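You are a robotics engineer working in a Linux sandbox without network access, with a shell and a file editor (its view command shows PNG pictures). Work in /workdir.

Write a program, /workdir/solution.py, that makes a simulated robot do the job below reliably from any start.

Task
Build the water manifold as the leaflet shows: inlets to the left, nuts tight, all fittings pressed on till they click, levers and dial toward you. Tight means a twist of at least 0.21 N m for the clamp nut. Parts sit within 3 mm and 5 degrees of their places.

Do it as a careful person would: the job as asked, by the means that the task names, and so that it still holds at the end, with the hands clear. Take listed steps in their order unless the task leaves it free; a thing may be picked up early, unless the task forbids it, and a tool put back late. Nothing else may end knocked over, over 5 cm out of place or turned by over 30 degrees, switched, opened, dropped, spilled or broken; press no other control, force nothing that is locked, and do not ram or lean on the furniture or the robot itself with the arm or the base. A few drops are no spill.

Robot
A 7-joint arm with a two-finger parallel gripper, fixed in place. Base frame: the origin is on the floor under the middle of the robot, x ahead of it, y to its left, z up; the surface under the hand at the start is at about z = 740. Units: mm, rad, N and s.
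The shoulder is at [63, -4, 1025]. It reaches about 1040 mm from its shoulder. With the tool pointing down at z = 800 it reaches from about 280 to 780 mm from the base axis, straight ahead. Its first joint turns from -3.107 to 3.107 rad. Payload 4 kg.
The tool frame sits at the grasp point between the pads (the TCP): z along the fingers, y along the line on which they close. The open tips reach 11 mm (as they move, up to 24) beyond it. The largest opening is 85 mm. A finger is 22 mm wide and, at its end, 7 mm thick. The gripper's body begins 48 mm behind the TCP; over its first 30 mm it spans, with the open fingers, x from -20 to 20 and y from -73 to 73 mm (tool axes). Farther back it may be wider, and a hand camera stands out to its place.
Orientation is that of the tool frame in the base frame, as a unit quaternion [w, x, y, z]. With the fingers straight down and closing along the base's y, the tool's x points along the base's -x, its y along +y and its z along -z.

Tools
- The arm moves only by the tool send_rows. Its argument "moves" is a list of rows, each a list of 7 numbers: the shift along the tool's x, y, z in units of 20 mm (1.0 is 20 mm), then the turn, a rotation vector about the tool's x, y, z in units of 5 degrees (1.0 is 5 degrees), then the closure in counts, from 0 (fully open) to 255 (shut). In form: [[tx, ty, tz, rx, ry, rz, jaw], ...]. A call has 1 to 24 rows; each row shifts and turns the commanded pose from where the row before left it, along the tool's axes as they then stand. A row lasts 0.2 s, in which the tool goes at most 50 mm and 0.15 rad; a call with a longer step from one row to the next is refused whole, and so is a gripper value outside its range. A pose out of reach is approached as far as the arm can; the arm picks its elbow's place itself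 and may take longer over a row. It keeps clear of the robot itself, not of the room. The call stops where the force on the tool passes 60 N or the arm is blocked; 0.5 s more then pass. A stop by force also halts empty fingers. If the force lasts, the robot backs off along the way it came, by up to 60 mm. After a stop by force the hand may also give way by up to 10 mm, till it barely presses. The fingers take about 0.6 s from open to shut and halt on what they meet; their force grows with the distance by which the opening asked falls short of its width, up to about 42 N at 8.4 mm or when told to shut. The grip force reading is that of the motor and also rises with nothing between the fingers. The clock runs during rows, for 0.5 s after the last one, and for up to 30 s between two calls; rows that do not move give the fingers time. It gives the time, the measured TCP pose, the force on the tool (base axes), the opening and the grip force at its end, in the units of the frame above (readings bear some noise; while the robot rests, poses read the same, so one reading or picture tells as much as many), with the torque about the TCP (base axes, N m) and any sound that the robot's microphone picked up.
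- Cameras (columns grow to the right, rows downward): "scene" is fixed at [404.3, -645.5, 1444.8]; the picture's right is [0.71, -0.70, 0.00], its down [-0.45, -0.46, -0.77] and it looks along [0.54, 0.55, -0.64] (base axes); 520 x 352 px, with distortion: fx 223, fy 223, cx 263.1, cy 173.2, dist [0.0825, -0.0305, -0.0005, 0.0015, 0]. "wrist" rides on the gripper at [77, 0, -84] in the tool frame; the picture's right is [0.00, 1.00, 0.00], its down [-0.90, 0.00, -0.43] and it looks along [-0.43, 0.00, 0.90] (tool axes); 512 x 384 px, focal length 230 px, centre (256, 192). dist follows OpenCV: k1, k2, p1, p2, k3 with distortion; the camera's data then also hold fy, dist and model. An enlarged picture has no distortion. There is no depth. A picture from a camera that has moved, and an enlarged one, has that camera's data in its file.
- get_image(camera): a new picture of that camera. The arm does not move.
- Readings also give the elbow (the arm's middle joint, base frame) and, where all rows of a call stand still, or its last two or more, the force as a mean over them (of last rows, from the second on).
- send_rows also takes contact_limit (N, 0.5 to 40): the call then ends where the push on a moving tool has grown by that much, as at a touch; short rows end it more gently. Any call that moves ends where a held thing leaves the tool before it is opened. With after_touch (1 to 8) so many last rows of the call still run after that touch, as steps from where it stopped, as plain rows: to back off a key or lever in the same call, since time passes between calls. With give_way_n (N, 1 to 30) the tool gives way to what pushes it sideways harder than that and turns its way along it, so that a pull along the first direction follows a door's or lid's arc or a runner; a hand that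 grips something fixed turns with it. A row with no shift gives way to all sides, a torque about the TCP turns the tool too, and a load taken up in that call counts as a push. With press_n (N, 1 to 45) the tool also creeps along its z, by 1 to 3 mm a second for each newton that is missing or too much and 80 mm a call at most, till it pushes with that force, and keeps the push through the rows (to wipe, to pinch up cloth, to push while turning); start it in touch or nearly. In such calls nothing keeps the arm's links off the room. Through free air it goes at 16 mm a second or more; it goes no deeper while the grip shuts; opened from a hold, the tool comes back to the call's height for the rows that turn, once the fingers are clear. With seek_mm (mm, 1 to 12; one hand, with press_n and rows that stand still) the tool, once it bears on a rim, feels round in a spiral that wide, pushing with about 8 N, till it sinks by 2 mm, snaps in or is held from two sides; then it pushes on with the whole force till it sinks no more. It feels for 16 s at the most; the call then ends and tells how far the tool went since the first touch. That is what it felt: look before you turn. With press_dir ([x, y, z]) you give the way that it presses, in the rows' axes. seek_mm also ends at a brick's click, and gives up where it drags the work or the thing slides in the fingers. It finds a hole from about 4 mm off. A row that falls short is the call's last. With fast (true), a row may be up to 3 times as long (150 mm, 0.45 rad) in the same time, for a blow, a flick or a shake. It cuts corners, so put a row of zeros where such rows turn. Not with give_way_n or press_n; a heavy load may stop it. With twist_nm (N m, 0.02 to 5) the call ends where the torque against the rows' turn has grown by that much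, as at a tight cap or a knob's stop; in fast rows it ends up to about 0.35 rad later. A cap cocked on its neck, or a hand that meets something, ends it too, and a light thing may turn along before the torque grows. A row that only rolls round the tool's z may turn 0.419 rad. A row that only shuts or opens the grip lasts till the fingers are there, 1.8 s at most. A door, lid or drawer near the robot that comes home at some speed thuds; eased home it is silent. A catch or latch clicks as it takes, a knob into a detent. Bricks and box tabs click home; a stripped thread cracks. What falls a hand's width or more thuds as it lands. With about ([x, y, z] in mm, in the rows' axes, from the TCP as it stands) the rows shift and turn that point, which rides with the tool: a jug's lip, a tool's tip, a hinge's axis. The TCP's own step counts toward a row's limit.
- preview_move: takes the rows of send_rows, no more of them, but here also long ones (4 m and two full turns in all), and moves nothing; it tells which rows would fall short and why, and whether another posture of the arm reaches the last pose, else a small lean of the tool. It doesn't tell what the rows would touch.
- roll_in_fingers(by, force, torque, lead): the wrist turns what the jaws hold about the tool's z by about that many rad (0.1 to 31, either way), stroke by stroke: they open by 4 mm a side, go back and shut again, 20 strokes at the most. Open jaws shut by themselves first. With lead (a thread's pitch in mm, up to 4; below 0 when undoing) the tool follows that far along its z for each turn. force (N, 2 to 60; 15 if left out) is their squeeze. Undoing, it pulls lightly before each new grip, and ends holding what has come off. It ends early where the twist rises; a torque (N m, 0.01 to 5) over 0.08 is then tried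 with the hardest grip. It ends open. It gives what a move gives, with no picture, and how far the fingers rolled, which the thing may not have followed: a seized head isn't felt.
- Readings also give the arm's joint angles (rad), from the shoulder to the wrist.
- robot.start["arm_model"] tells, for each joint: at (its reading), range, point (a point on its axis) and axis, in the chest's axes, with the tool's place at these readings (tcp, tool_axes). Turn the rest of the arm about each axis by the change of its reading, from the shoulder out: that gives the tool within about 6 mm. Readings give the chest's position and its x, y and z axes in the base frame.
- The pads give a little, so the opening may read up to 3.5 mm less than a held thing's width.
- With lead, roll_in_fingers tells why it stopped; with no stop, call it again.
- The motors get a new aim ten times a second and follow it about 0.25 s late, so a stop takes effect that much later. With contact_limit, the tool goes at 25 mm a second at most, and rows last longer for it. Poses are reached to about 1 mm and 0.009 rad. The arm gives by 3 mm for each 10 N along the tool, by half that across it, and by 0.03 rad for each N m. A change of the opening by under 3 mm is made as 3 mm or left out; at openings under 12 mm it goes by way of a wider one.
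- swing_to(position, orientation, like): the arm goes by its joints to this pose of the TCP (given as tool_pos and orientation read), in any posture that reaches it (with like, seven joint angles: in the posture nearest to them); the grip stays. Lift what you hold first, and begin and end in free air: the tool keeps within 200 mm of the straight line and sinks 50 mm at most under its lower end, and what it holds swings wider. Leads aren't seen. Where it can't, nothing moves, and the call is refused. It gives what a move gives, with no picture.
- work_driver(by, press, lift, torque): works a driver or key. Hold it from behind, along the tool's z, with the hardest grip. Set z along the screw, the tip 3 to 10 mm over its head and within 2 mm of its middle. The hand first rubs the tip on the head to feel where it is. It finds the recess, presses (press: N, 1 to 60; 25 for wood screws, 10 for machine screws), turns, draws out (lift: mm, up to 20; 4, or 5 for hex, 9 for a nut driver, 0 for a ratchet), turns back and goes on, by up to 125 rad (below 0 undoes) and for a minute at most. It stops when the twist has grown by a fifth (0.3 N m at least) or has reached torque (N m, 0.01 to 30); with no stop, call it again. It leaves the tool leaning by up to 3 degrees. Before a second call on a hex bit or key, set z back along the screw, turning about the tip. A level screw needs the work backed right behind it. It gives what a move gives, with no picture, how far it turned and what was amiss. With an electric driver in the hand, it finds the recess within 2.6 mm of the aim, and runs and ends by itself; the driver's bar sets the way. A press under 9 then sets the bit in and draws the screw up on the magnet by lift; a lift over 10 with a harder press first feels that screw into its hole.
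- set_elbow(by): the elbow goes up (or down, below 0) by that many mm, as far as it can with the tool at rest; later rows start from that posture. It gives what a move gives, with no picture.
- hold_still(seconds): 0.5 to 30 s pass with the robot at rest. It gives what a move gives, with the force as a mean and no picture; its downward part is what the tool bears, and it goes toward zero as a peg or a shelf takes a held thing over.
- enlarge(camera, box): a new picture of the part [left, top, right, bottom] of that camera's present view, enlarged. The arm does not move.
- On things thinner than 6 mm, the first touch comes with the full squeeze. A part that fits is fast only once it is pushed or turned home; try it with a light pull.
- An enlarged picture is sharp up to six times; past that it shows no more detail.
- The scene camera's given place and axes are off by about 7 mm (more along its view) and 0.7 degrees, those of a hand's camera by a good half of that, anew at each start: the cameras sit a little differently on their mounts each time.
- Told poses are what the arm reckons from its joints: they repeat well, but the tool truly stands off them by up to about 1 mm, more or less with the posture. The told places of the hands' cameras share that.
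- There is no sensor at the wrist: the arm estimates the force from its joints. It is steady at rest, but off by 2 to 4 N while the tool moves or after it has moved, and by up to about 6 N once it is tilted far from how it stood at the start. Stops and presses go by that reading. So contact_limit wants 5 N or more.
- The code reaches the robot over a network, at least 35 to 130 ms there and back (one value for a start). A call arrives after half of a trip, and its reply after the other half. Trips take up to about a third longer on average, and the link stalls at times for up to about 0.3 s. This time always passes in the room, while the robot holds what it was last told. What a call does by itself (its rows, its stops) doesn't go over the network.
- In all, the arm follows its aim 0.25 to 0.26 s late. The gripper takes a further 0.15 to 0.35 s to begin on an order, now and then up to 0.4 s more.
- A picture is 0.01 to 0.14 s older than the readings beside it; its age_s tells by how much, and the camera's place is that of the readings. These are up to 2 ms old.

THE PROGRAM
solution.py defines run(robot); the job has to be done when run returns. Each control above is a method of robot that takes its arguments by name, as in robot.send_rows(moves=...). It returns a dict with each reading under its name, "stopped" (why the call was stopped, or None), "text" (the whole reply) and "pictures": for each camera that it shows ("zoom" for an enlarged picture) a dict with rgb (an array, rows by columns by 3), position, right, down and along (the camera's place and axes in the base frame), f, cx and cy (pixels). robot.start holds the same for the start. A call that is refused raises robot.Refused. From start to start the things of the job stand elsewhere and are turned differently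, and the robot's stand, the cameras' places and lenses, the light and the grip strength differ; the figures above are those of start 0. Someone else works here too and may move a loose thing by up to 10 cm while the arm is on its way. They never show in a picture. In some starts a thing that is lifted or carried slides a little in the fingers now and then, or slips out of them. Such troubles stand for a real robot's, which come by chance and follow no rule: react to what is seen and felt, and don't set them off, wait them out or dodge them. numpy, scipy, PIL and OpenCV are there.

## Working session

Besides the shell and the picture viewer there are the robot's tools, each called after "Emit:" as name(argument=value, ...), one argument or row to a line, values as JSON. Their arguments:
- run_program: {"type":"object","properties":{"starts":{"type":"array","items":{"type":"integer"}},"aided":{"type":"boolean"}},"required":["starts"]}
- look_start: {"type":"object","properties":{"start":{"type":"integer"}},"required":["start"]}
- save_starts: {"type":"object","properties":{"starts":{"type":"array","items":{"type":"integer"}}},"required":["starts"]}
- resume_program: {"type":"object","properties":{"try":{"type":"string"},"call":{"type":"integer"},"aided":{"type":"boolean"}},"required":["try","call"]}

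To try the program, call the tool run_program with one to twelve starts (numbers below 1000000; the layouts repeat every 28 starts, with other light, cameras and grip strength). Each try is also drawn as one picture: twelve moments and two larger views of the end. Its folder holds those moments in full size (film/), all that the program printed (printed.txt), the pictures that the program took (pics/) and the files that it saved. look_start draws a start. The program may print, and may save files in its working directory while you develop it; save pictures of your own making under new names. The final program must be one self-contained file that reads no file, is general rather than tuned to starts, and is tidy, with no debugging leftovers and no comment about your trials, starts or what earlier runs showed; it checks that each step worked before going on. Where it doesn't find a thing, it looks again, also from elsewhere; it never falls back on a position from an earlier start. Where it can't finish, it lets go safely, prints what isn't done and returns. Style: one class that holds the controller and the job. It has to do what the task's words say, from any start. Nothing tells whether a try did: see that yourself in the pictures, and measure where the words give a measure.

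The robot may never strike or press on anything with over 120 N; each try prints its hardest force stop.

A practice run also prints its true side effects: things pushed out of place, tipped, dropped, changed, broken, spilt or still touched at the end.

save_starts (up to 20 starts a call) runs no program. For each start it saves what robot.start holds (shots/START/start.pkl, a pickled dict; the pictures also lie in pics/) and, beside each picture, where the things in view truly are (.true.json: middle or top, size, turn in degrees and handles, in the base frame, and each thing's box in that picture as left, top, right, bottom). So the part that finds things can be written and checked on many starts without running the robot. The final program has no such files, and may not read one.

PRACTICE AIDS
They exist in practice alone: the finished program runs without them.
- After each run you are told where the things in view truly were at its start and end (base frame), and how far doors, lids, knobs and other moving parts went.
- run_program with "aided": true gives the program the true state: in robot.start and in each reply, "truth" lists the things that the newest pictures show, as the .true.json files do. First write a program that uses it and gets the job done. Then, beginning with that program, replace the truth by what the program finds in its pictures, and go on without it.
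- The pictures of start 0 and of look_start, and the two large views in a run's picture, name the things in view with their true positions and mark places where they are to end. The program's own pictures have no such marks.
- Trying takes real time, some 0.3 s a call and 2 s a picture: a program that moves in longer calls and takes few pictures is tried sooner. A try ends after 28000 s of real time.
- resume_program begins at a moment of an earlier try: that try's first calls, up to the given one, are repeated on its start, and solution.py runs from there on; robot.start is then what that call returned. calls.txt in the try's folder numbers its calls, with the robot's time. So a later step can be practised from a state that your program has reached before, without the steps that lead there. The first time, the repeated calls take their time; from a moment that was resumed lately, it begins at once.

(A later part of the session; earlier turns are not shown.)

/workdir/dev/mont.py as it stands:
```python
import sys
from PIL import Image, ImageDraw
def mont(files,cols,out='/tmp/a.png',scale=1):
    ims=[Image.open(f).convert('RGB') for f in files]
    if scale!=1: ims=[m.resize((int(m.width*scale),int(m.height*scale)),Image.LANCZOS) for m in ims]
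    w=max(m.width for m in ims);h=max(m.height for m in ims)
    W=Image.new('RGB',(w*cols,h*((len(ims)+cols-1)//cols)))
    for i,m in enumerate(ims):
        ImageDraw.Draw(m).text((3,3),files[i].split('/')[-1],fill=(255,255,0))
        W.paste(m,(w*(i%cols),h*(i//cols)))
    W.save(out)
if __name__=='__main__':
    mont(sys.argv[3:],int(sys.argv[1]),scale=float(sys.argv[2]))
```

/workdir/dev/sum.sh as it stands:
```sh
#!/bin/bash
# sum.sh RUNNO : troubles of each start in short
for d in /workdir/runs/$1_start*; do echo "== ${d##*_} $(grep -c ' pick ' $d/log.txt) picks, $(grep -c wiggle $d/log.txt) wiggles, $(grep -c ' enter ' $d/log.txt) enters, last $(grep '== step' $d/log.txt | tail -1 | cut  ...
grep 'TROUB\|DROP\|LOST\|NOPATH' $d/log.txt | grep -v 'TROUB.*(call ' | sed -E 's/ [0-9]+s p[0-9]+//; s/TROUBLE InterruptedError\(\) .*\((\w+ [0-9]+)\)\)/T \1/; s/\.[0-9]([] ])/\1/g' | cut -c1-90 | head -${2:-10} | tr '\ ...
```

Emit:
run_program(
  starts=[60,61,62,63,64,65,66,67,68,69,70,71],
)

```text
start 60: the program ran to its end; ended at 2092 s after 1181 calls; force stops 0; side effects: none; picture: runs/032_start60/film.png
truly, at the start (base frame, mm): red manifold bar middle [487.0, 466.0, 762.0], turned -46.0 degrees; blue manifold bar middle [464.0, 413.0, 762.0], turned -46.0 degrees; clamp strap middle [275.0, 672.0, 745.0], turned -173.0 degrees; clamp strap middle [779.0, 306.0, 745.0], turned -76.0 degrees; red push-fit valve middle [218.0, 318.0, 751.0], turned -6.0 degrees; red push-fit valve middle [125.0, 484.0, 751.0], turned 85.0 degrees; white stop cap middle [199.0, 747.0, 753.0], turned -20.0 degrees; red push-fit valve middle [8.0, 535.0, 751.0], turned 3.0 degrees; red push-fit valve middle [105.0, 594.0, 751.0], turned 42.0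 degrees; blue push-fit valve middle [629.0, 250.0, 751.0], turned -62.0 degrees; blue push-fit valve middle [582.0, 177.0, 751.0], turned -43.0 degrees; blue push-fit valve middle [511.0, 135.0, 751.0], turned -49.0 degrees; pressure gauge middle [608.0, 410.0, 751.0], turned -64.0 degrees; blue push-fit valve middle [719.0, 164.0, 751.0], turned 131.0 degrees; blue push-fit valve middle [426.0, 168.0, 751.0], turned 139.0 degrees; clamp nut middle [158.0, 402.0, 749.0], turned 52.0 degrees
truly, at the end (base frame, mm): red manifold bar middle [381.0, 398.0, 786.0], turned -45.0 degrees; blue manifold bar middle [323.0, 342.0, 786.0], turned -45.0 degrees; clamp strap middle [255.0, 467.0, 795.0], turned -135.0 degrees; clamp strap middle [467.0, 255.0, 795.0], turned -135.0 degrees; red push-fit valve middle [339.0, 431.0, 822.0], turned -43.0 degrees; red push-fit valve middle [401.0, 368.0, 822.0], turned -43.0 degrees; white stop cap middle [467.0, 311.0, 806.0], turned 76.0 degrees; red push-fit valve middle [432.0, 337.0, 822.0], turned -42.0 degrees; red push-fit valve middle [307.0, 462.0, 822.0], turned -45.0 degrees; white stop cap middle [374.0, 404.0, 806.0], turned 179.0 degrees; blue push-fit valve middle [312.0, 344.0, 822.0], turned -44.0 degrees; blue push-fit valve middle [249.0, 406.0, 822.0], turned -43.0 degrees; blue push-fit valve middle [281.0, 375.0, 822.0], turned -45.0 degrees; pressure gauge middle [347.0, 318.0, 827.0], turned -44.0 degrees; blue push-fit valve middle [405.0, 251.0, 822.0], turned -44.0 degrees; blue push-fit valve middle [374.0, 282.0, 822.0], turned -44.0 degrees
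troubles 2 calls 1181 t 2091 cpu 72 wall 2065

start 61: the program ran to its end; ended at 2122 s after 1322 calls; force stops 0; side effects: none; picture: runs/032_start61/film.png
truly, at the start (base frame, mm): red manifold bar middle [624.0, 31.0, 762.0], turned -90.0 degrees; blue manifold bar middle [571.0, 53.0, 762.0], turned -90.0 degrees; clamp strap middle [389.0, 288.0, 745.0], turned -20.0 degrees; clamp strap middle [414.0, -458.0, 745.0], turned 91.0 degrees; red push-fit valve middle [361.0, 102.0, 751.0], turned 166.0 degrees; red push-fit valve middle [548.0, 329.0, 751.0], turned 96.0 degrees; white stop cap middle [402.0, 407.0, 753.0], turned 121.0 degrees; red push-fit valve middle [521.0, 454.0, 751.0], turned 131.0 degrees; red push-fit valve middle [704.0, 381.0, 751.0], turned 3.0 degrees; white stop cap middle [309.0, 176.0, 753.0], turned -66.0 degrees; blue push-fit valve middle [510.0, -219.0, 751.0], turned 154.0 degrees; blue push-fit valve middle [622.0, -192.0, 751.0], turned 66.0 degrees; blue push-fit valve middle [331.0, -110.0, 751.0], turned 135.0 degrees; pressure gauge middle [704.0, -213.0, 751.0], turned -161.0 degrees; blue push-fit valve middle [571.0, -437.0, 751.0], turned 122.0 degrees; blue push-fit valve middle [525.0, -300.0, 751.0], turned 3.0 degrees
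truly, at the end (base frame, mm): red manifold bar middle [500.0, 64.0, 786.0], turned -90.0 degrees; blue manifold bar middle [419.0, 63.0, 786.0], turned -90.0 degrees; clamp strap middle [461.0, 200.0, 795.0], turned 0.0 degrees; clamp strap middle [461.0, -101.0, 795.0], turned 180.0 degrees; red push-fit valve middle [494.0, 117.0, 822.0], turned -88.0 degrees; red push-fit valve middle [494.0, 29.0, 822.0], turned -90.0 degrees; white stop cap middle [500.0, -59.0, 806.0], turned -151.0 degrees; red push-fit valve middle [494.0, -15.0, 822.0], turned -89.0 degrees; red push-fit valve middle [494.0, 161.0, 822.0], turned -91.0 degrees; white stop cap middle [500.0, 73.0, 806.0], turned -7.0 degrees; blue push-fit valve middle [413.0, 160.0, 822.0], turned -89.0 degrees; blue push-fit valve middle [413.0, -16.0, 822.0], turned -90.0 degrees; blue push-fit valve middle [413.0, 72.0, 822.0], turned -90.0 degrees; pressure gauge middle [419.0, 28.0, 827.0], turned -90.0 degrees; blue push-fit valve middle [413.0, -60.0, 822.0], turned -90.0 degrees; blue push-fit valve middle [413.0, 116.0, 822.0], turned -89.0 degrees
troubles 2 calls 1322 t 2122 cpu 77 wall 2053

start 62: the program ran to its end; ended at 223 s after 137 calls; force stops 0; side effects: none; picture: runs/032_start62/film.png
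truly, at the start (base frame, mm): red manifold bar middle [475.0, 550.0, 762.0], turned -45.0 degrees; blue manifold bar middle [435.0, 510.0, 762.0], turned -45.0 degrees; clamp strap middle [126.0, 809.0, 745.0], turned 156.0 degrees; clamp strap middle [746.0, 198.0, 745.0], turned -61.0 degrees; red push-fit valve middle [178.0, 602.0, 751.0], turned 93.0 degrees; red push-fit valve middle [221.0, 849.0, 751.0], turned -132.0 degrees; white stop cap middle [428.0, 694.0, 753.0], turned -75.0 degrees; red push-fit valve middle [127.0, 647.0, 751.0], turned -61.0 degrees; red push-fit valve middle [241.0, 409.0, 751.0], turned -5.0 degrees; white stop cap middle [45.0, 656.0, 753.0], turned -10.0 degrees; blue push-fit valve middle [567.0, 110.0, 751.0], turned 91.0 degrees; blue push-fit valve middle [729.0, 367.0, 751.0], turned 131.0 degrees; blue push-fit valve middle [574.0, 254.0, 751.0], turned 112.0 degrees; pressure gauge middle [401.0, 200.0, 751.0], turned -155.0 degrees; blue push-fit valve middle [476.0, 128.0, 751.0], turned -96.0 degrees; blue push-fit valve middle [496.0, 646.0, 751.0], turned 65.0 degrees
truly, at the end (base frame, mm): red manifold bar middle [380.0, 470.0, 786.0], turned -45.0 degrees; blue manifold bar middle [359.0, 446.0, 804.0], turned -45.0 degrees; clamp strap middle [126.0, 809.0, 745.0], turned 156.0 degrees; clamp strap middle [746.0, 198.0, 745.0], turned -61.0 degrees; red push-fit valve middle [178.0, 602.0, 751.0], turned 93.0 degrees; red push-fit valve middle [221.0, 849.0, 751.0], turned -132.0 degrees; white stop cap middle [428.0, 694.0, 753.0], turned -75.0 degrees; red push-fit valve middle [127.0, 647.0, 751.0], turned -61.0 degrees; red push-fit valve middle [241.0, 409.0, 751.0], turned -5.0 degrees; white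 stop cap middle [45.0, 656.0, 753.0], turned -10.0 degrees; blue push-fit valve middle [567.0, 110.0, 751.0], turned 91.0 degrees; blue push-fit valve middle [729.0, 367.0, 751.0], turned 131.0 degrees; blue push-fit valve middle [574.0, 254.0, 751.0], turned 112.0 degrees; pressure gauge middle [401.0, 200.0, 751.0], turned -155.0 degrees; blue push-fit valve middle [476.0, 128.0, 751.0], turned -96.0 degrees; blue push-fit valve middle [496.0, 646.0, 751.0], turned 65.0 degrees
Not finished: no blue bar is to be found. Still to be put in: blue bar, strap, strap, nut, nut, red valve, red valve, red valve, red valve, cap, cap, blue valve, blue valve, blue valve, blue valve, blue valve, gauge
troubles 2 calls 137 t 223 cpu 44 wall 280

start 63: the program ran to its end; ended at 1938 s after 1085 calls; force stops 0; side effects: none; picture: runs/032_start63/film.png
truly, at the start (base frame, mm): red manifold bar middle [663.0, -299.0, 762.0], turned 84.0 degrees; blue manifold bar middle [581.0, 82.0, 762.0], turned -89.0 degrees; clamp strap middle [617.0, 419.0, 745.0], turned 9.0 degrees; clamp strap middle [567.0, -204.0, 745.0], turned -79.0 degrees; red push-fit valve middle [353.0, 183.0, 751.0], turned -55.0 degrees; red push-fit valve middle [382.0, 517.0, 751.0], turned 114.0 degrees; white stop cap middle [322.0, 399.0, 753.0], turned 42.0 degrees; red push-fit valve middle [419.0, 401.0, 751.0], turned 78.0 degrees; red push-fit valve middle [748.0, 490.0, 751.0], turned 20.0 degrees; white stop cap middle [671.0, 273.0, 753.0], turned -159.0 degrees; blue push-fit valve middle [364.0, 7.0, 753.0], turned -163.0 degrees; blue push-fit valve middle [347.0, -297.0, 751.0], turned -137.0 degrees; blue push-fit valve middle [486.0, -271.0, 751.0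], turned 144.0 degrees; pressure gauge middle [417.0, -180.0, 751.0], turned -100.0 degrees; blue push-fit valve middle [389.0, -384.0, 751.0], turned 8.0 degrees; blue push-fit valve middle [671.0, 13.0, 751.0], turned -42.0 degrees
truly, at the end (base frame, mm): red manifold bar middle [500.0, 112.0, 786.0], turned -90.0 degrees; blue manifold bar middle [420.0, 113.0, 786.0], turned -90.0 degrees; clamp strap middle [461.0, -50.0, 795.0], turned 0.0 degrees; clamp strap middle [460.0, 251.0, 795.0], turned 0.0 degrees; red push-fit valve middle [494.0, 165.0, 822.0], turned -90.0 degrees; red push-fit valve middle [494.0, 77.0, 822.0], turned -91.0 degrees; white stop cap middle [500.0, -11.0, 806.0], turned 105.0 degrees; red push-fit valve middle [494.0, 209.0, 822.0], turned -89.0 degrees; red push-fit valve middle [494.0, 33.0, 822.0], turned -90.0 degrees; white stop cap middle [500.0, 121.0, 806.0], turned 173.0 degrees; blue push-fit valve middle [414.0, 122.0, 822.0], turned -90.0 degrees; blue push-fit valve middle [414.0, 34.0, 822.0], turned -90.0 degrees; blue push-fit valve middle [414.0, 166.0, 822.0], turned -90.0 degrees; pressure gauge middle [420.0, 78.0, 827.0], turned -91.0 degrees; blue push-fit valve middle [414.0, -10.0, 822.0], turned -90.0 degrees; blue push-fit valve middle [414.0, 210.0, 822.0], turned -90.0 degrees
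troubles 0 calls 1085 t 1938 cpu 64 wall 1894

start 64: the program ran to its end; ended at 1883 s after 1152 calls; force stops 0; side effects: none; picture: runs/032_start64/film.png
truly, at the start (base frame, mm): red manifold bar middle [644.0, -46.0, 762.0], turned -99.0 degrees; blue manifold bar middle [568.0, -47.0, 762.0], turned -90.0 degrees; clamp strap middle [676.0, 232.0, 745.0], turned 34.0 degrees; clamp strap middle [591.0, -322.0, 745.0], turned -95.0 degrees; red push-fit valve middle [552.0, 230.0, 751.0], turned 142.0 degrees; red push-fit valve middle [601.0, 359.0, 751.0], turned 98.0 degrees; white stop cap middle [435.0, 285.0, 753.0], turned 10.0 degrees; red push-fit valve middle [331.0, 241.0, 751.0], turned -59.0 degrees; red push-fit valve middle [332.0, -33.0, 751.0], turned 80.0 degrees; white stop cap middle [431.0, 173.0, 753.0], turned 90.0 degrees; blue push-fit valve middle [524.0, -264.0, 751.0], turned -10.0 degrees; blue push-fit valve middle [470.0, -442.0, 751.0], turned -12.0 degrees; blue push-fit valve middle [391.0, -374.0, 751.0], turned 65.0 degrees; pressure gauge middle [491.0, -612.0, 751.0], turned 103.0 degrees; blue push-fit valve middle [423.0, -293.0, 751.0], turned -167.0 degrees; blue push-fit valve middle [632.0, -559.0, 751.0], turned -43.0 degrees
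truly, at the end (base frame, mm): red manifold bar middle [501.0, -37.0, 786.0], turned -90.0 degrees; blue manifold bar middle [420.0, -37.0, 786.0], turned -90.0 degrees; clamp strap middle [461.0, -200.0, 795.0], turned 0.0 degrees; clamp strap middle [461.0, 101.0, 795.0], turned 0.0 degrees; red push-fit valve middle [494.0, 16.0, 822.0], turned -89.0 degrees; red push-fit valve middle [495.0, -116.0, 822.0], turned -89.0 degrees; white stop cap middle [501.0, -160.0, 806.0], turned -48.0 degrees; red push-fit valve middle [494.0, -72.0, 822.0], turned -89.0 degrees; red push-fit valve middle [494.0, 60.0, 822.0], turned -89.0 degrees; white stop cap middle [501.0, -28.0, 806.0], turned -60.0 degrees; blue push-fit valve middle [413.0, 60.0, 822.0], turned -89.0 degrees; blue push-fit valve middle [413.0, 16.0, 822.0], turned -90.0 degrees; blue push-fit valve middle [413.0, -28.0, 822.0], turned -89.0 degrees; pressure gauge middle [420.0, -72.0, 827.0], turned -90.0 degrees; blue push-fit valve middle [414.0, -116.0, 822.0], turned -90.0 degrees; blue push-fit valve middle [414.0, -160.0, 822.0], turned -90.0 degrees
troubles 1 calls 1152 t 1882 cpu 65 wall 1904

start 65: the program ran to its end; ended at 2005 s after 1164 calls; force stops 0; side effects: none; picture: runs/032_start65/film.png
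truly, at the start (base frame, mm): red manifold bar middle [577.0, 459.0, 762.0], turned 131.0 degrees; blue manifold bar middle [481.0, 435.0, 762.0], turned -42.0 degrees; clamp strap middle [332.0, 740.0, 745.0], turned -106.0 degrees; clamp strap middle [500.0, 97.0, 745.0], turned -12.0 degrees; red push-fit valve middle [242.0, 342.0, 751.0], turned 66.0 degrees; red push-fit valve middle [209.0, 753.0, 751.0], turned -28.0 degrees; white stop cap middle [228.0, 587.0, 753.0], turned -16.0 degrees; red push-fit valve middle [123.0, 522.0, 751.0], turned -131.0 degrees; red push-fit valve middle [107.0, 408.0, 751.0], turned -160.0 degrees; white stop cap middle [-54.0, 625.0, 753.0], turned 115.0 degrees; blue push-fit valve middle [577.0, -5.0, 751.0], turned -114.0 degrees; blue push-fit valve middle [827.0, 324.0, 751.0], turned -113.0 degrees; blue push-fit valve middle [866.0, 173.0, 751.0], turned 57.0 degrees; pressure gauge middle [588.0, 191.0, 751.0], turned -176.0 degrees; blue push-fit valve middle [346.0, 255.0, 753.0], turned -121.0 degrees; blue push-fit valve middle [677.0, 150.0, 751.0], turned -156.0 degrees
truly, at the end (base frame, mm): red manifold bar middle [379.0, 399.0, 786.0], turned -45.0 degrees; blue manifold bar middle [323.0, 342.0, 786.0], turned -45.0 degrees; clamp strap middle [468.0, 255.0, 795.0], turned -135.0 degrees; clamp strap middle [255.0, 467.0, 795.0], turned 45.0 degrees; red push-fit valve middle [431.0, 339.0, 822.0], turned -44.0 degrees; red push-fit valve middle [400.0, 370.0, 822.0], turned -46.0 degrees; white stop cap middle [373.0, 406.0, 806.0], turned 59.0 degrees; red push-fit valve middle [306.0, 463.0, 822.0], turned -45.0 degrees; red push-fit valve middle [338.0, 432.0, 822.0], turned -45.0 degrees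; white stop cap middle [466.0, 312.0, 806.0], turned -140.0 degrees; blue push-fit valve middle [281.0, 375.0, 822.0], turned -45.0 degrees; blue push-fit valve middle [376.0, 281.0, 822.0], turned -30.0 degrees; blue push-fit valve middle [405.0, 251.0, 822.0], turned -45.0 degrees; pressure gauge middle [347.0, 317.0, 827.0], turned -46.0 degrees; blue push-fit valve middle [312.0, 344.0, 822.0], turned -45.0 degrees; blue push-fit valve middle [250.0, 406.0, 822.0], turned -44.0 degrees
troubles 3 calls 1164 t 2005 cpu 74 wall 2021

start 66: the program ran to its end; ended at 2195 s after 1311 calls; force stops 0; side effects: none; picture: runs/032_start66/film.png
truly, at the start (base frame, mm): red manifold bar middle [578.0, 470.0, 762.0], turned -45.0 degrees; blue manifold bar middle [462.0, 503.0, 762.0], turned -48.0 degrees; clamp strap middle [129.0, 728.0, 745.0], turned 143.0 degrees; clamp strap middle [730.0, -29.0, 745.0], turned 59.0 degrees; red push-fit valve middle [97.0, 528.0, 751.0], turned -174.0 degrees; red push-fit valve middle [255.0, 745.0, 751.0], turned -92.0 degrees; white stop cap middle [50.0, 617.0, 753.0], turned -9.0 degrees; red push-fit valve middle [256.0, 487.0, 751.0], turned 62.0 degrees; red push-fit valve middle [155.0, 807.0, 751.0], turned -99.0 degrees; white stop cap middle [297.0, 689.0, 753.0], turned -138.0 degrees; blue push-fit valve middle [429.0, 229.0, 753.0], turned -119.0 degrees; blue push-fit valve middle [597.0, 76.0, 751.0], turned -44.0 degrees; blue push-fit valve middle [538.0, 161.0, 751.0], turned -20.0 degrees; pressure gauge middle [465.0, 135.0, 751.0], turned 160.0 degrees; blue push-fit valve middle [753.0, 244.0, 751.0], turned -157.0 degrees; blue push-fit valve middle [714.0, 154.0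, 751.0], turned 113.0 degrees
truly, at the end (base frame, mm): red manifold bar middle [450.0, 398.0, 786.0], turned -45.0 degrees; blue manifold bar middle [393.0, 341.0, 786.0], turned -45.0 degrees; clamp strap middle [325.0, 467.0, 795.0], turned 46.0 degrees; clamp strap middle [538.0, 255.0, 795.0], turned 45.0 degrees; red push-fit valve middle [377.0, 463.0, 822.0], turned -46.0 degrees; red push-fit valve middle [471.0, 369.0, 822.0], turned -46.0 degrees; white stop cap middle [444.0, 405.0, 806.0], turned -26.0 degrees; red push-fit valve middle [502.0, 338.0, 822.0], turned -45.0 degrees; red push-fit valve middle [408.0, 432.0, 822.0], turned -46.0 degrees; white stop cap middle [537.0, 311.0, 806.0], turned -150.0 degrees; blue push-fit valve middle [382.0, 343.0, 822.0], turned -47.0 degrees; blue push-fit valve middle [351.0, 374.0, 822.0], turned -46.0 degrees; blue push-fit valve middle [320.0, 406.0, 822.0], turned -45.0 degrees; pressure gauge middle [418.0, 317.0, 827.0], turned -45.0 degrees; blue push-fit valve middle [444.0, 281.0, 822.0], turned -46.0 degrees; blue push-fit valve middle [476.0, 250.0, 822.0], turned -46.0 degrees
troubles 3 calls 1311 t 2195 cpu 83 wall 2278

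start 67: the program ran to its end; ended at 2077 s after 1210 calls; force stops 0; side effects: none; picture: runs/032_start67/film.png
truly, at the start (base frame, mm): red manifold bar middle [767.0, 78.0, 762.0], turned -104.0 degrees; blue manifold bar middle [673.0, 55.0, 762.0], turned 91.0 degrees; clamp strap middle [640.0, 417.0, 745.0], turned 69.0 degrees; clamp strap middle [693.0, -307.0, 745.0], turned 90.0 degrees; red push-fit valve middle [451.0, 394.0, 751.0], turned 114.0 degrees; red push-fit valve middle [550.0, 354.0, 751.0], turned 23.0 degrees; white stop cap middle [573.0, 480.0, 753.0], turned -83.0 degrees; red push-fit valve middle [747.0, 552.0, 751.0], turned -171.0 degrees; red push-fit valve middle [817.0, 391.0, 751.0], turned -76.0 degrees; white stop cap middle [671.0, 525.0, 753.0], turned 125.0 degrees; blue push-fit valve middle [464.0, -469.0, 751.0], turned -65.0 degrees; blue push-fit valve middle [545.0, -336.0, 751.0], turned 95.0 degrees; blue push-fit valve middle [458.0, -125.0, 751.0], turned 164.0 degrees; pressure gauge middle [572.0, -221.0, 751.0], turned 127.0 degrees; blue push-fit valve middle [608.0, -487.0, 751.0], turned 120.0 degrees; blue push-fit valve middle [804.0, -170.0, 751.0], turned 96.0 degrees
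truly, at the end (base frame, mm): red manifold bar middle [601.0, 63.0, 786.0], turned -90.0 degrees; blue manifold bar middle [520.0, 63.0, 786.0], turned -90.0 degrees; clamp strap middle [561.0, 200.0, 795.0], turned 0.0 degrees; clamp strap middle [561.0, -99.0, 795.0], turned -180.0 degrees; red push-fit valve middle [594.0, 116.0, 822.0], turned -91.0 degrees; red push-fit valve middle [594.0, 160.0, 822.0], turned -91.0 degrees; white stop cap middle [601.0, 72.0, 806.0], turned -24.0 degrees; red push-fit valve middle [594.0, -16.0, 822.0], turned -92.0 degrees; red push-fit valve middle [594.0, 28.0, 822.0], turned -91.0 degrees; white stop cap middle [601.0, -60.0, 806.0], turned 179.0 degrees; blue push-fit valve middle [514.0, -16.0, 822.0], turned -90.0 degrees; blue push-fit valve middle [514.0, 72.0, 822.0], turned -91.0 degrees; blue push-fit valve middle [514.0, 160.0, 822.0], turned -91.0 degrees; pressure gauge middle [520.0, 28.0, 827.0], turned -90.0 degrees; blue push-fit valve middle [514.0, -60.0, 822.0], turned -90.0 degrees; blue push-fit valve middle [514.0, 116.0, 822.0], turned -90.0 degrees
troubles 1 calls 1210 t 2077 cpu 67 wall 2225

start 68: the program ran to its end; ended at 2052 s after 1237 calls; force stops 0; side effects: none; picture: runs/032_start68/film.png
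truly, at the start (base frame, mm): red manifold bar middle [629.0, -41.0, 762.0], turned -92.0 degrees; blue manifold bar middle [566.0, -71.0, 762.0], turned -90.0 degrees; clamp strap middle [658.0, 250.0, 745.0], turned -57.0 degrees; clamp strap middle [760.0, -426.0, 745.0], turned -69.0 degrees; red push-fit valve middle [506.0, 392.0, 751.0], turned -132.0 degrees; red push-fit valve middle [508.0, 162.0, 751.0], turned -76.0 degrees; white stop cap middle [433.0, 252.0, 753.0], turned 162.0 degrees; red push-fit valve middle [375.0, 316.0, 751.0], turned 4.0 degrees; red push-fit valve middle [324.0, 114.0, 751.0], turned 175.0 degrees; white stop cap middle [441.0, 175.0, 753.0], turned 145.0 degrees; blue push-fit valve middle [639.0, -366.0, 751.0], turned -20.0 degrees; blue push-fit valve middle [324.0, -313.0, 751.0], turned -96.0 degrees; blue push-fit valve middle [536.0, -597.0, 751.0], turned -30.0 degrees; pressure gauge middle [345.0, -519.0, 751.0], turned 58.0 degrees; blue push-fit valve middle [383.0, -415.0, 751.0], turned 51.0 degrees; blue push-fit valve middle [522.0, -375.0, 751.0], turned -122.0 degrees
truly, at the end (base frame, mm): red manifold bar middle [500.0, -86.0, 786.0], turned -90.0 degrees; blue manifold bar middle [420.0, -87.0, 786.0], turned -90.0 degrees; clamp strap middle [461.0, 51.0, 795.0], turned 0.0 degrees; clamp strap middle [461.0, -251.0, 795.0], turned 0.0 degrees; red push-fit valve middle [494.0, -165.0, 822.0], turned -91.0 degrees; red push-fit valve middle [494.0, -121.0, 822.0], turned -91.0 degrees; white stop cap middle [500.0, -209.0, 806.0], turned 104.0 degrees; red push-fit valve middle [494.0, -33.0, 822.0], turned -92.0 degrees; red push-fit valve middle [494.0, 11.0, 822.0], turned -90.0 degrees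; white stop cap middle [500.0, -77.0, 806.0], turned 83.0 degrees; blue push-fit valve middle [414.0, -166.0, 822.0], turned -90.0 degrees; blue push-fit valve middle [414.0, 10.0, 822.0], turned -90.0 degrees; blue push-fit valve middle [414.0, -210.0, 822.0], turned -90.0 degrees; pressure gauge middle [420.0, -122.0, 827.0], turned -90.0 degrees; blue push-fit valve middle [414.0, -35.0, 822.0], turned -89.0 degrees; blue push-fit valve middle [414.0, -78.0, 822.0], turned -90.0 degrees
troubles 4 calls 1237 t 2051 cpu 69 wall 2059

start 69: the program ran to its end; ended at 1926 s after 1119 calls; force stops 0; side effects: none; picture: runs/032_start69/film.png
truly, at the start (base frame, mm): red manifold bar middle [327.0, 154.0, 762.0], turned -95.0 degrees; blue manifold bar middle [595.0, 27.0, 762.0], turned -86.0 degrees; clamp strap middle [758.0, 281.0, 745.0], turned -173.0 degrees; clamp strap middle [571.0, -324.0, 745.0], turned -102.0 degrees; red push-fit valve middle [577.0, 243.0, 751.0], turned -87.0 degrees; red push-fit valve middle [660.0, 349.0, 751.0], turned 1.0 degrees; white stop cap middle [722.0, 404.0, 753.0], turned 37.0 degrees; red push-fit valve middle [344.0, 389.0, 751.0], turned 89.0 degrees; red push-fit valve middle [403.0, 501.0, 751.0], turned -116.0 degrees; white stop cap middle [428.0, 419.0, 753.0], turned -177.0 degrees; blue push-fit valve middle [446.0, -210.0, 751.0], turned -69.0 degrees; blue push-fit valve middle [371.0, -191.0, 751.0], turned -16.0 degrees; blue push-fit valve middle [485.0, -449.0, 751.0], turned 126.0 degrees; pressure gauge middle [672.0, -162.0, 751.0], turned -26.0 degrees; blue push-fit valve middle [642.0, -389.0, 751.0], turned -137.0 degrees; blue push-fit valve middle [578.0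, -522.0, 751.0], turned 5.0 degrees
truly, at the end (base frame, mm): red manifold bar middle [501.0, 14.0, 786.0], turned -90.0 degrees; blue manifold bar middle [419.0, 14.0, 786.0], turned -90.0 degrees; clamp strap middle [461.0, -150.0, 795.0], turned 180.0 degrees; clamp strap middle [461.0, 150.0, 795.0], turned 0.0 degrees; red push-fit valve middle [494.0, 111.0, 822.0], turned -89.0 degrees; red push-fit valve middle [494.0, 67.0, 822.0], turned -89.0 degrees; white stop cap middle [501.0, -109.0, 806.0], turned -24.0 degrees; red push-fit valve middle [494.0, -21.0, 822.0], turned -88.0 degrees; red push-fit valve middle [494.0, -65.0, 822.0], turned -90.0 degrees; white stop cap middle [501.0, 23.0, 806.0], turned 120.0 degrees; blue push-fit valve middle [413.0, 67.0, 822.0], turned -89.0 degrees; blue push-fit valve middle [413.0, 111.0, 822.0], turned -89.0 degrees; blue push-fit valve middle [413.0, -65.0, 822.0], turned -90.0 degrees; pressure gauge middle [419.0, -21.0, 827.0], turned -90.0 degrees; blue push-fit valve middle [413.0, 23.0, 822.0], turned -89.0 degrees; blue push-fit valve middle [413.0, -109.0, 822.0], turned -90.0 degrees
troubles 2 calls 1119 t 1926 cpu 65 wall 1891

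start 70: the program ran to its end; ended at 2201 s after 1288 calls; force stops 0; side effects: none; picture: runs/032_start70/film.png
truly, at the start (base frame, mm): red manifold bar middle [637.0, -182.0, 762.0], turned -90.0 degrees; blue manifold bar middle [568.0, -197.0, 762.0], turned -90.0 degrees; clamp strap middle [523.0, 83.0, 745.0], turned -84.0 degrees; clamp strap middle [638.0, -636.0, 745.0], turned 16.0 degrees; red push-fit valve middle [740.0, 53.0, 751.0], turned 81.0 degrees; red push-fit valve middle [333.0, -16.0, 751.0], turned 129.0 degrees; white stop cap middle [673.0, 265.0, 753.0], turned 170.0 degrees; red push-fit valve middle [381.0, 91.0, 751.0], turned -156.0 degrees; red push-fit valve middle [685.0, 155.0, 751.0], turned 145.0 degrees; white stop cap middle [333.0, -101.0, 753.0], turned 139.0 degrees; blue push-fit valve middle [323.0, -411.0, 751.0], turned -134.0 degrees; blue push-fit valve middle [500.0, -637.0, 751.0], turned 1.0 degrees; blue push-fit valve middle [520.0, -479.0, 751.0], turned -171.0 degrees; pressure gauge middle [433.0, -431.0, 751.0], turned 84.0 degrees; blue push-fit valve middle [522.0, -407.0, 751.0], turned -97.0 degrees; blue push-fit valve middle [403.0, -661.0, 751.0], turned -96.0 degrees
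truly, at the end (base frame, mm): red manifold bar middle [501.0, -188.0, 786.0], turned -90.0 degrees; blue manifold bar middle [420.0, -187.0, 786.0], turned -90.0 degrees; clamp strap middle [461.0, -50.0, 795.0], turned 0.0 degrees; clamp strap middle [461.0, -350.0, 795.0], turned 0.0 degrees; red push-fit valve middle [495.0, -223.0, 822.0], turned -91.0 degrees; red push-fit valve middle [495.0, -134.0, 822.0], turned -91.0 degrees; white stop cap middle [501.0, -311.0, 806.0], turned -112.0 degrees; red push-fit valve middle [494.0, -91.0, 823.0], turned -90.0 degrees; red push-fit valve middle [495.0, -267.0, 822.0], turned -89.0 degrees; white stop cap middle [501.0, -179.0, 806.0], turned 77.0 degrees; blue push-fit valve middle [414.0, -178.0, 822.0], turned -89.0 degrees; blue push-fit valve middle [414.0, -310.0, 822.0], turned -89.0 degrees; blue push-fit valve middle [414.0, -90.0, 822.0], turned -89.0 degrees; pressure gauge middle [420.0, -222.0, 827.0], turned -90.0 degrees; blue push-fit valve middle [414.0, -134.0, 822.0], turned -88.0 degrees; blue push-fit valve middle [414.0, -266.0, 822.0], turned -90.0 degrees
troubles 4 calls 1288 t 2200 cpu 78 wall 2223

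start 71: the program ran to its end; ended at 2233 s after 1316 calls; force stops 0; side effects: none; picture: runs/032_start71/film.png
truly, at the start (base frame, mm): red manifold bar middle [578.0, 214.0, 762.0], turned 95.0 degrees; blue manifold bar middle [315.0, 165.0, 762.0], turned 89.0 degrees; clamp strap middle [517.0, 618.0, 745.0], turned -43.0 degrees; clamp strap middle [578.0, -188.0, 745.0], turned 23.0 degrees; red push-fit valve middle [394.0, 462.0, 751.0], turned 52.0 degrees; red push-fit valve middle [389.0, 591.0, 751.0], turned -126.0 degrees; white stop cap middle [661.0, 426.0, 753.0], turned -125.0 degrees; red push-fit valve middle [729.0, 567.0, 751.0], turned 86.0 degrees; red push-fit valve middle [559.0, 482.0, 751.0], turned -151.0 degrees; white stop cap middle [491.0, 485.0, 753.0], turned 176.0 degrees; blue push-fit valve middle [403.0, -8.0, 751.0], turned -95.0 degrees; blue push-fit valve middle [577.0, -90.0, 751.0], turned 0.0 degrees; blue push-fit valve middle [687.0, -302.0, 751.0], turned 174.0 degrees; pressure gauge middle [430.0, -180.0, 751.0], turned -107.0 degrees; blue push-fit valve middle [321.0, -152.0, 751.0], turned -98.0 degrees; blue push-fit valve middle [422.0, -88.0, 751.0], turned 178.0 degrees
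truly, at the end (base frame, mm): red manifold bar middle [501.0, 214.0, 786.0], turned -90.0 degrees; blue manifold bar middle [420.0, 213.0, 786.0], turned -90.0 degrees; clamp strap middle [461.0, 50.0, 795.0], turned 0.0 degrees; clamp strap middle [461.0, 351.0, 795.0], turned 0.0 degrees; red push-fit valve middle [494.0, 311.0, 822.0], turned -89.0 degrees; red push-fit valve middle [494.0, 179.0, 822.0], turned -89.0 degrees; white stop cap middle [501.0, 91.0, 806.0], turned -59.0 degrees; red push-fit valve middle [494.0, 135.0, 822.0], turned -89.0 degrees; red push-fit valve middle [494.0, 267.0, 822.0], turned -89.0 degrees; white stop cap middle [501.0, 223.0, 806.0], turned -123.0 degrees; blue push-fit valve middle [413.0, 222.0, 822.0], turned -90.0 degrees; blue push-fit valve middle [413.0, 309.0, 822.0], turned -87.0 degrees; blue push-fit valve middle [413.0, 266.0, 822.0], turned -90.0 degrees; pressure gauge middle [420.0, 178.0, 827.0], turned -89.0 degrees; blue push-fit valve middle [413.0, 90.0, 822.0], turned -90.0 degrees; blue push-fit valve middle [413.0, 134.0, 822.0], turned -89.0 degrees
troubles 1 calls 1316 t 2233 cpu 92 wall 2250
```

```bash
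cd /workdir; dev/sum.sh 032 6; sed -n '/step 1 /,$p' runs/032_start62/log.txt | cut -c1-170; grep -n "inspect blue valve\|TROUBLE\|== step 1[2-7]" runs/032_start65/log.txt | cut -c1-150 | tail -32
```

```text
== start60 35 picks, 0 wiggles, 18 enters, last 17 gauge cpu
#615 T pick 1479;#619 LOST cap [198 747 752] 0.00 True;#919 T put_down 1504;
== start61 37 picks, 1 wiggles, 18 enters, last 17 gauge cpu
#395 DROP red valve [622 42 845];#414 DROP red valve [590 -41 836];
== start62 2 picks, 0 wiggles, 1 enters, last 1 blue bar
#75 DROP blue bar [341 410 877];#135 TROUBLE RuntimeError('no blue bar is to be found') ((do_step 1752) (persist 1743) (ad;
== start63 34 picks, 2 wiggles, 18 enters, last 17 gauge cpu

== start64 34 picks, 1 wiggles, 18 enters, last 17 gauge cpu
#772 DROP blue valve [417 -392 792];
== start65 36 picks, 0 wiggles, 18 enters, last 17 gauge cpu
#394 DROP red valve [177 703 855];#789 LOST blue valve [340 246 750] 0.67 True;#805 DROP blue valve [164 452 890];#1076 T put_down 1504;
== start66 37 picks, 0 wiggles, 18 enters, last 17 gauge cpu
#327 T put_down 1504;#347 LOST red valve [220 580 749] 0.21 True;#361 T reach_in 1471;#381 T pick 1479;#385 LOST red valve [261 740 749] 0.28 True;#481 LOST red valve [255 743 748] 0.65 False;
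== start67 36 picks, 0 wiggles, 18 enters, last 17 gauge cpu
#738 T put_down 1504;
== start68 39 picks, 1 wiggles, 18 enters, last 17 gauge cpu
#107 T pick 1479;#111 LOST strap [657 248 744] 0.02 True;#193 DROP strap [551 -244 860];#450 DROP red valve [483 160 830];#548 T reach_in 1471;
== start69 34 picks, 3 wiggles, 18 enters, last 17 gauge cpu
#189 T pick 1479;#194 LOST nut [496 303 748] 0.00 True;#293 T put_down 1504;
== start70 41 picks, 5 wiggles, 19 enters, last 17 gauge cpu
#55 DROP red bar [629 -193 831];#654 DROP cap [673 264 888];#687 LOST cap [540 200 752] 0.20 True;#849 DROP blue valve [618 -146 876];#1101 DROP blue valve [487 -634 829];
== start71 38 picks, 3 wiggles, 18 enters, last 17 gauge cpu
#907 T put_down 1504;
#63 120s p23 == step 1 blue bar cpu 29.59
#63 120s p23 plan blue bar [434.8 509.6 762.3] mount yaw -45 lean 0 w 40 q [0.2 -0.1 1.2 -1.6]
#66 124s p24 plan blue bar [434.3 509.0 762.3] mount yaw -45 lean 0 w 40 q [0.2 -0.2 1.3 -1.6]
#73 134s p24 pick blue bar 26.00 [0.2 0.1 -0.2 0.4 -0.2 0.1]
#75 138s p24   > send_rows stopped in row 10: the held thing left the tool; the commanded pose is now the measured one () [0.2 -1.1 1.7]
#75 138s p24 DROP blue bar [341.1 410.8 877.0]
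#75 138s p24 TROUBLE InterruptedError() ((move 810) (send 800) (<genexpr> 800) (call 783))
#82 146s p27 find blue bar ((0.76 96) (0.65 90) (0.63 89))
#107 178s p42 find blue bar ((0.56 90) (0.50 91) (0.47 89))
#135 212s p60 find blue bar ((0.68 89) (0.61 93) (0.43 90))
#135 212s p60 TROUBLE RuntimeError('no blue bar is to be found') ((do_step 1752) (persist 1743) (advance 1707) (seek 1178))
#137 223s p60 end
113:#394 930s p82 TROUBLE InterruptedError() ((move 810) (send 800) (<genexpr> 800) (call 783))
174:#648 1275s p125 == step 12 blue valve cpu 50.30
188:#711 1363s p135 inspect blue valve [-0.0 0.0 0.8 0.0 -0.1 0.9] 0.90
189:#711 1363s p135 == step 13 blue valve cpu 52.49
204:#784 1464s p145 inspect blue valve [0.1 0.2 0.6 0.0 -0.1 0.1] 0.92
205:#784 1464s p145 == step 14 blue valve cpu 54.72
214:#805 1503s p149 TROUBLE InterruptedError() ((move 810) (send 800) (<genexpr> 800) (call 783))
230:#881 1609s p162 inspect blue valve [0.2 -0.2 0.6 -0.1 -0.1 0.8] 0.92
231:#881 1609s p162 == step 15 blue valve cpu 62.80
251:#970 1739s p176 inspect blue valve [0.2 -0.2 -1.1 0.3 0.1 -0.4] 0.79
252:#970 1739s p176 == step 16 blue valve cpu 66.23
271:#1057 1861s p190 inspect blue valve [0.1 0.3 0.6 0.1 -0.1 -0.1] 0.94
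272:#1057 1861s p190 == step 17 gauge cpu 70.39
277:#1076 1889s p194 TROUBLE InterruptedError() ((persist 1743) (advance 1725) (put_down 1504))
296:#1150 1992s p212 inspect blue valve [0.2 0.1 3.0 0.0 -0.1 1.3] 0.92
297:#1153 1994s p214 inspect blue valve [0.3 -0.0 2.5 -0.1 -0.2 0.8] 0.93
298:#1156 1995s p216 inspect blue valve [-0.2 0.2 3.0 0.0 -0.2 0.3] 0.94
299:#1159 1998s p218 inspect blue valve [0.5 -0.3 1.5 -0.2 0.2 -1.1] 0.80
300:#1162 2000s p220 inspect blue valve [0.3 -0.3 0.9 -0.2 -0.1 0.3] 0.94
```

```bash
cd /workdir; sed -n 232,252p runs/032_start65/log.txt | cut -c1-170; ls runs/032_start65/fits | grep "^0970\|^1159"; timeout 60 python3 dev/mont.py 3 1 $(ls runs/032_start65/fits/0970*valve* runs/032_start65/fits/1159*valve* runs/032_start65/fits/1162*valve*) $(ls runs/032_start62/pics/*wrist.png | sed -n 13,15p)
```

```text
#881 1609s p162 plan blue valve [827.5 324.7 750.8] (to [748.0 150.5 752.6] lying) yaw 66 lean 35 w 73 q [0.2 -0.1 1.1 -1.6]
#887 1620s p164 plan blue valve [827.8 324.9 751.0] (to [748.0 150.5 752.6] lying) yaw 67 lean 35 w 73 q [-0.5 -0.1 0.9 1.1]
#891 1628s p164 pick blue valve 58.10 [0.6 -0.1 -1.2 0.2 0.1 -0.2]
#896 1633s p166 grasp blue valve [0.8 -0.5 1.0 -0.1 4.1 0.3] 0.94
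#900 1639s p166 down [0.1 -0.2 -0.1] [0.4 -0.7 -0.4] [0.2 1.0 2.8]
#903 1643s p166 plan blue valve [720.0 160.0 750.6] (to [714.8 157.0 740.1] up) yaw -30 lean 35 w 28 q [-0.6 -0.2 0.6 1.3]
#910 1655s p168 plan blue valve [720.5 159.1 750.4] (to [714.8 157.0 740.1] up) yaw -29 lean 35 w 28 q [0.7 0.1 0.5 -1.2]
#915 1663s p168 pick blue valve 13.60 [0.2 -0.1 0.2 -0.3 0.1 -0.0]
#921 1673s p170 grasp blue valve [-0.6 1.0 0.7 -2.6 -1.3 -3.2] 0.89
#924 1677s p170 down [0.2 -0.1 -0.1] [0.4 0.1 0.7] [0.4 0.8 1.6]
#927 1681s p170 plan blue valve [720.0 160.0 769.1] mount yaw 239 lean 0 w 28 q [0.2 0.9 1.0 1.0]
#933 1692s p172 plan blue valve [718.8 162.2 769.1] mount yaw 239 lean 0 w 28 q [0.5 -0.4 1.5 -2.2]
#939 1700s p172 pick blue valve 13.60 [-0.7 -0.7 -1.5 0.2 -0.3 0.2]
#946 1712s p174 grasp blue valve [0.2 0.3 1.9 -1.3 5.5 -0.8] 0.91
#946 1712s p174 aim blue valve [379.7 286.8 792.9] [-0.4 -0.9 0.0] 0.74
#952 1720s p174 enter blue valve (0 0) 11.33 16.00 [0.7 0.5] [2.8 0.3 -5.8]
#961 1729s p174 press 26 3 -0.23 [0.4 -1.0 28.8] False
#962 1732s p174   > send_rows None (heard: snap) [-2.6 0.7 21.4]
#962 1732s p174 press 26 4 -4.23 [-1.1 -1.0 21.7] True
#970 1739s p176 inspect blue valve [0.2 -0.2 -1.1 0.3 0.1 -0.4] 0.79
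#970 1739s p176 == step 16 blue valve cpu 66.23
0970_302_bluebar_76.jpg
0970_303_bluevalve_78.jpg
1159_341_bluebar_79.jpg
1159_342_bluevalve_79.jpg
```

View /tmp/a.png

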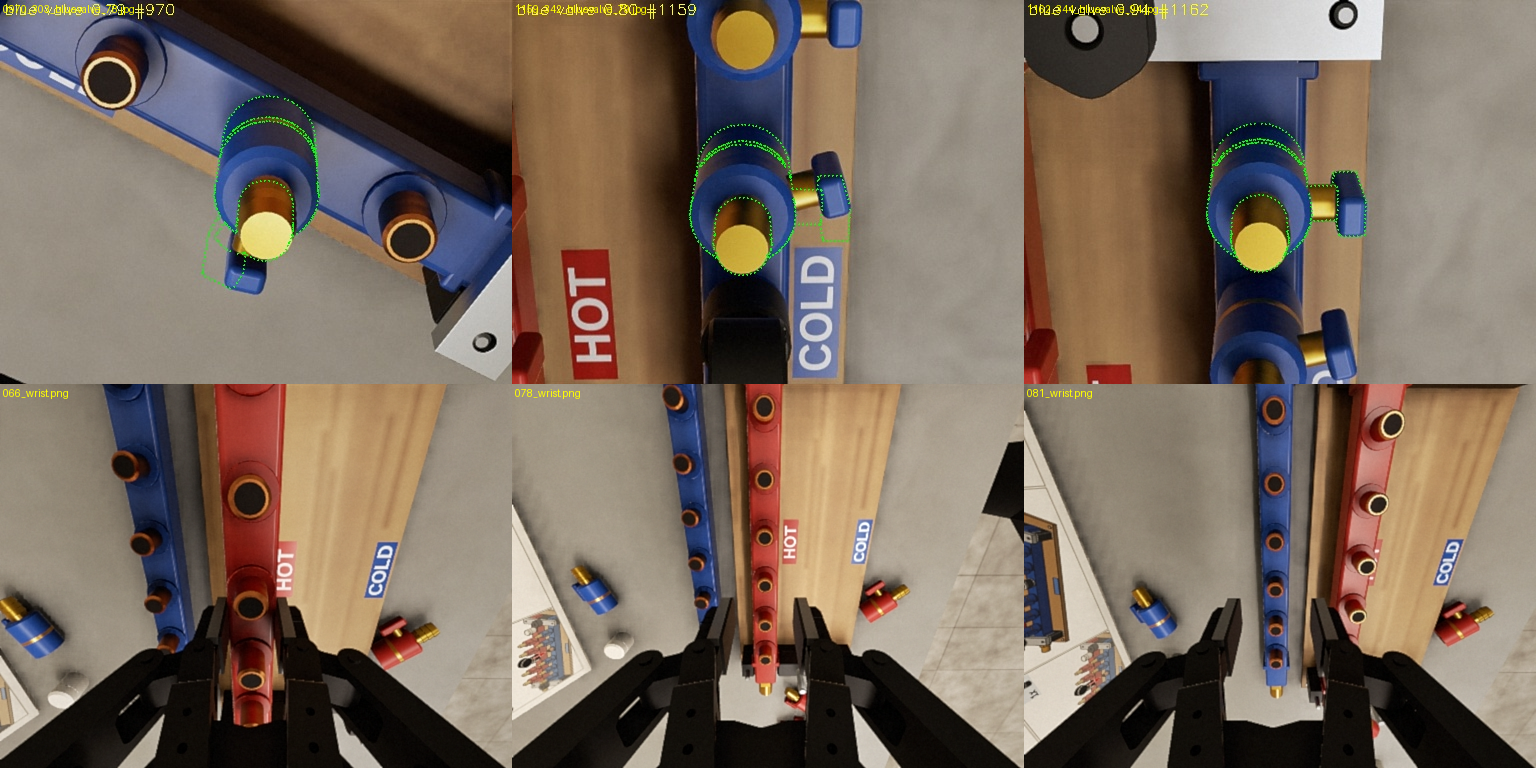

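```bash
cd /workdir; ls runs/032_start62/pics | grep png | sed -n 22,32p | tr '\n' ' '; timeout 60 python3 dev/mont.py 3 1 $(ls runs/032_start62/pics/*.png | sed -n 25,30p)
```

```text
046_wrist.png 056_wrist.png 066_wrist.png 078_wrist.png 081_wrist.png 098_wrist.png 099_zoom.png 100_zoom.png 105_wrist.png 106_zoom.png 107_zoom.png 
```

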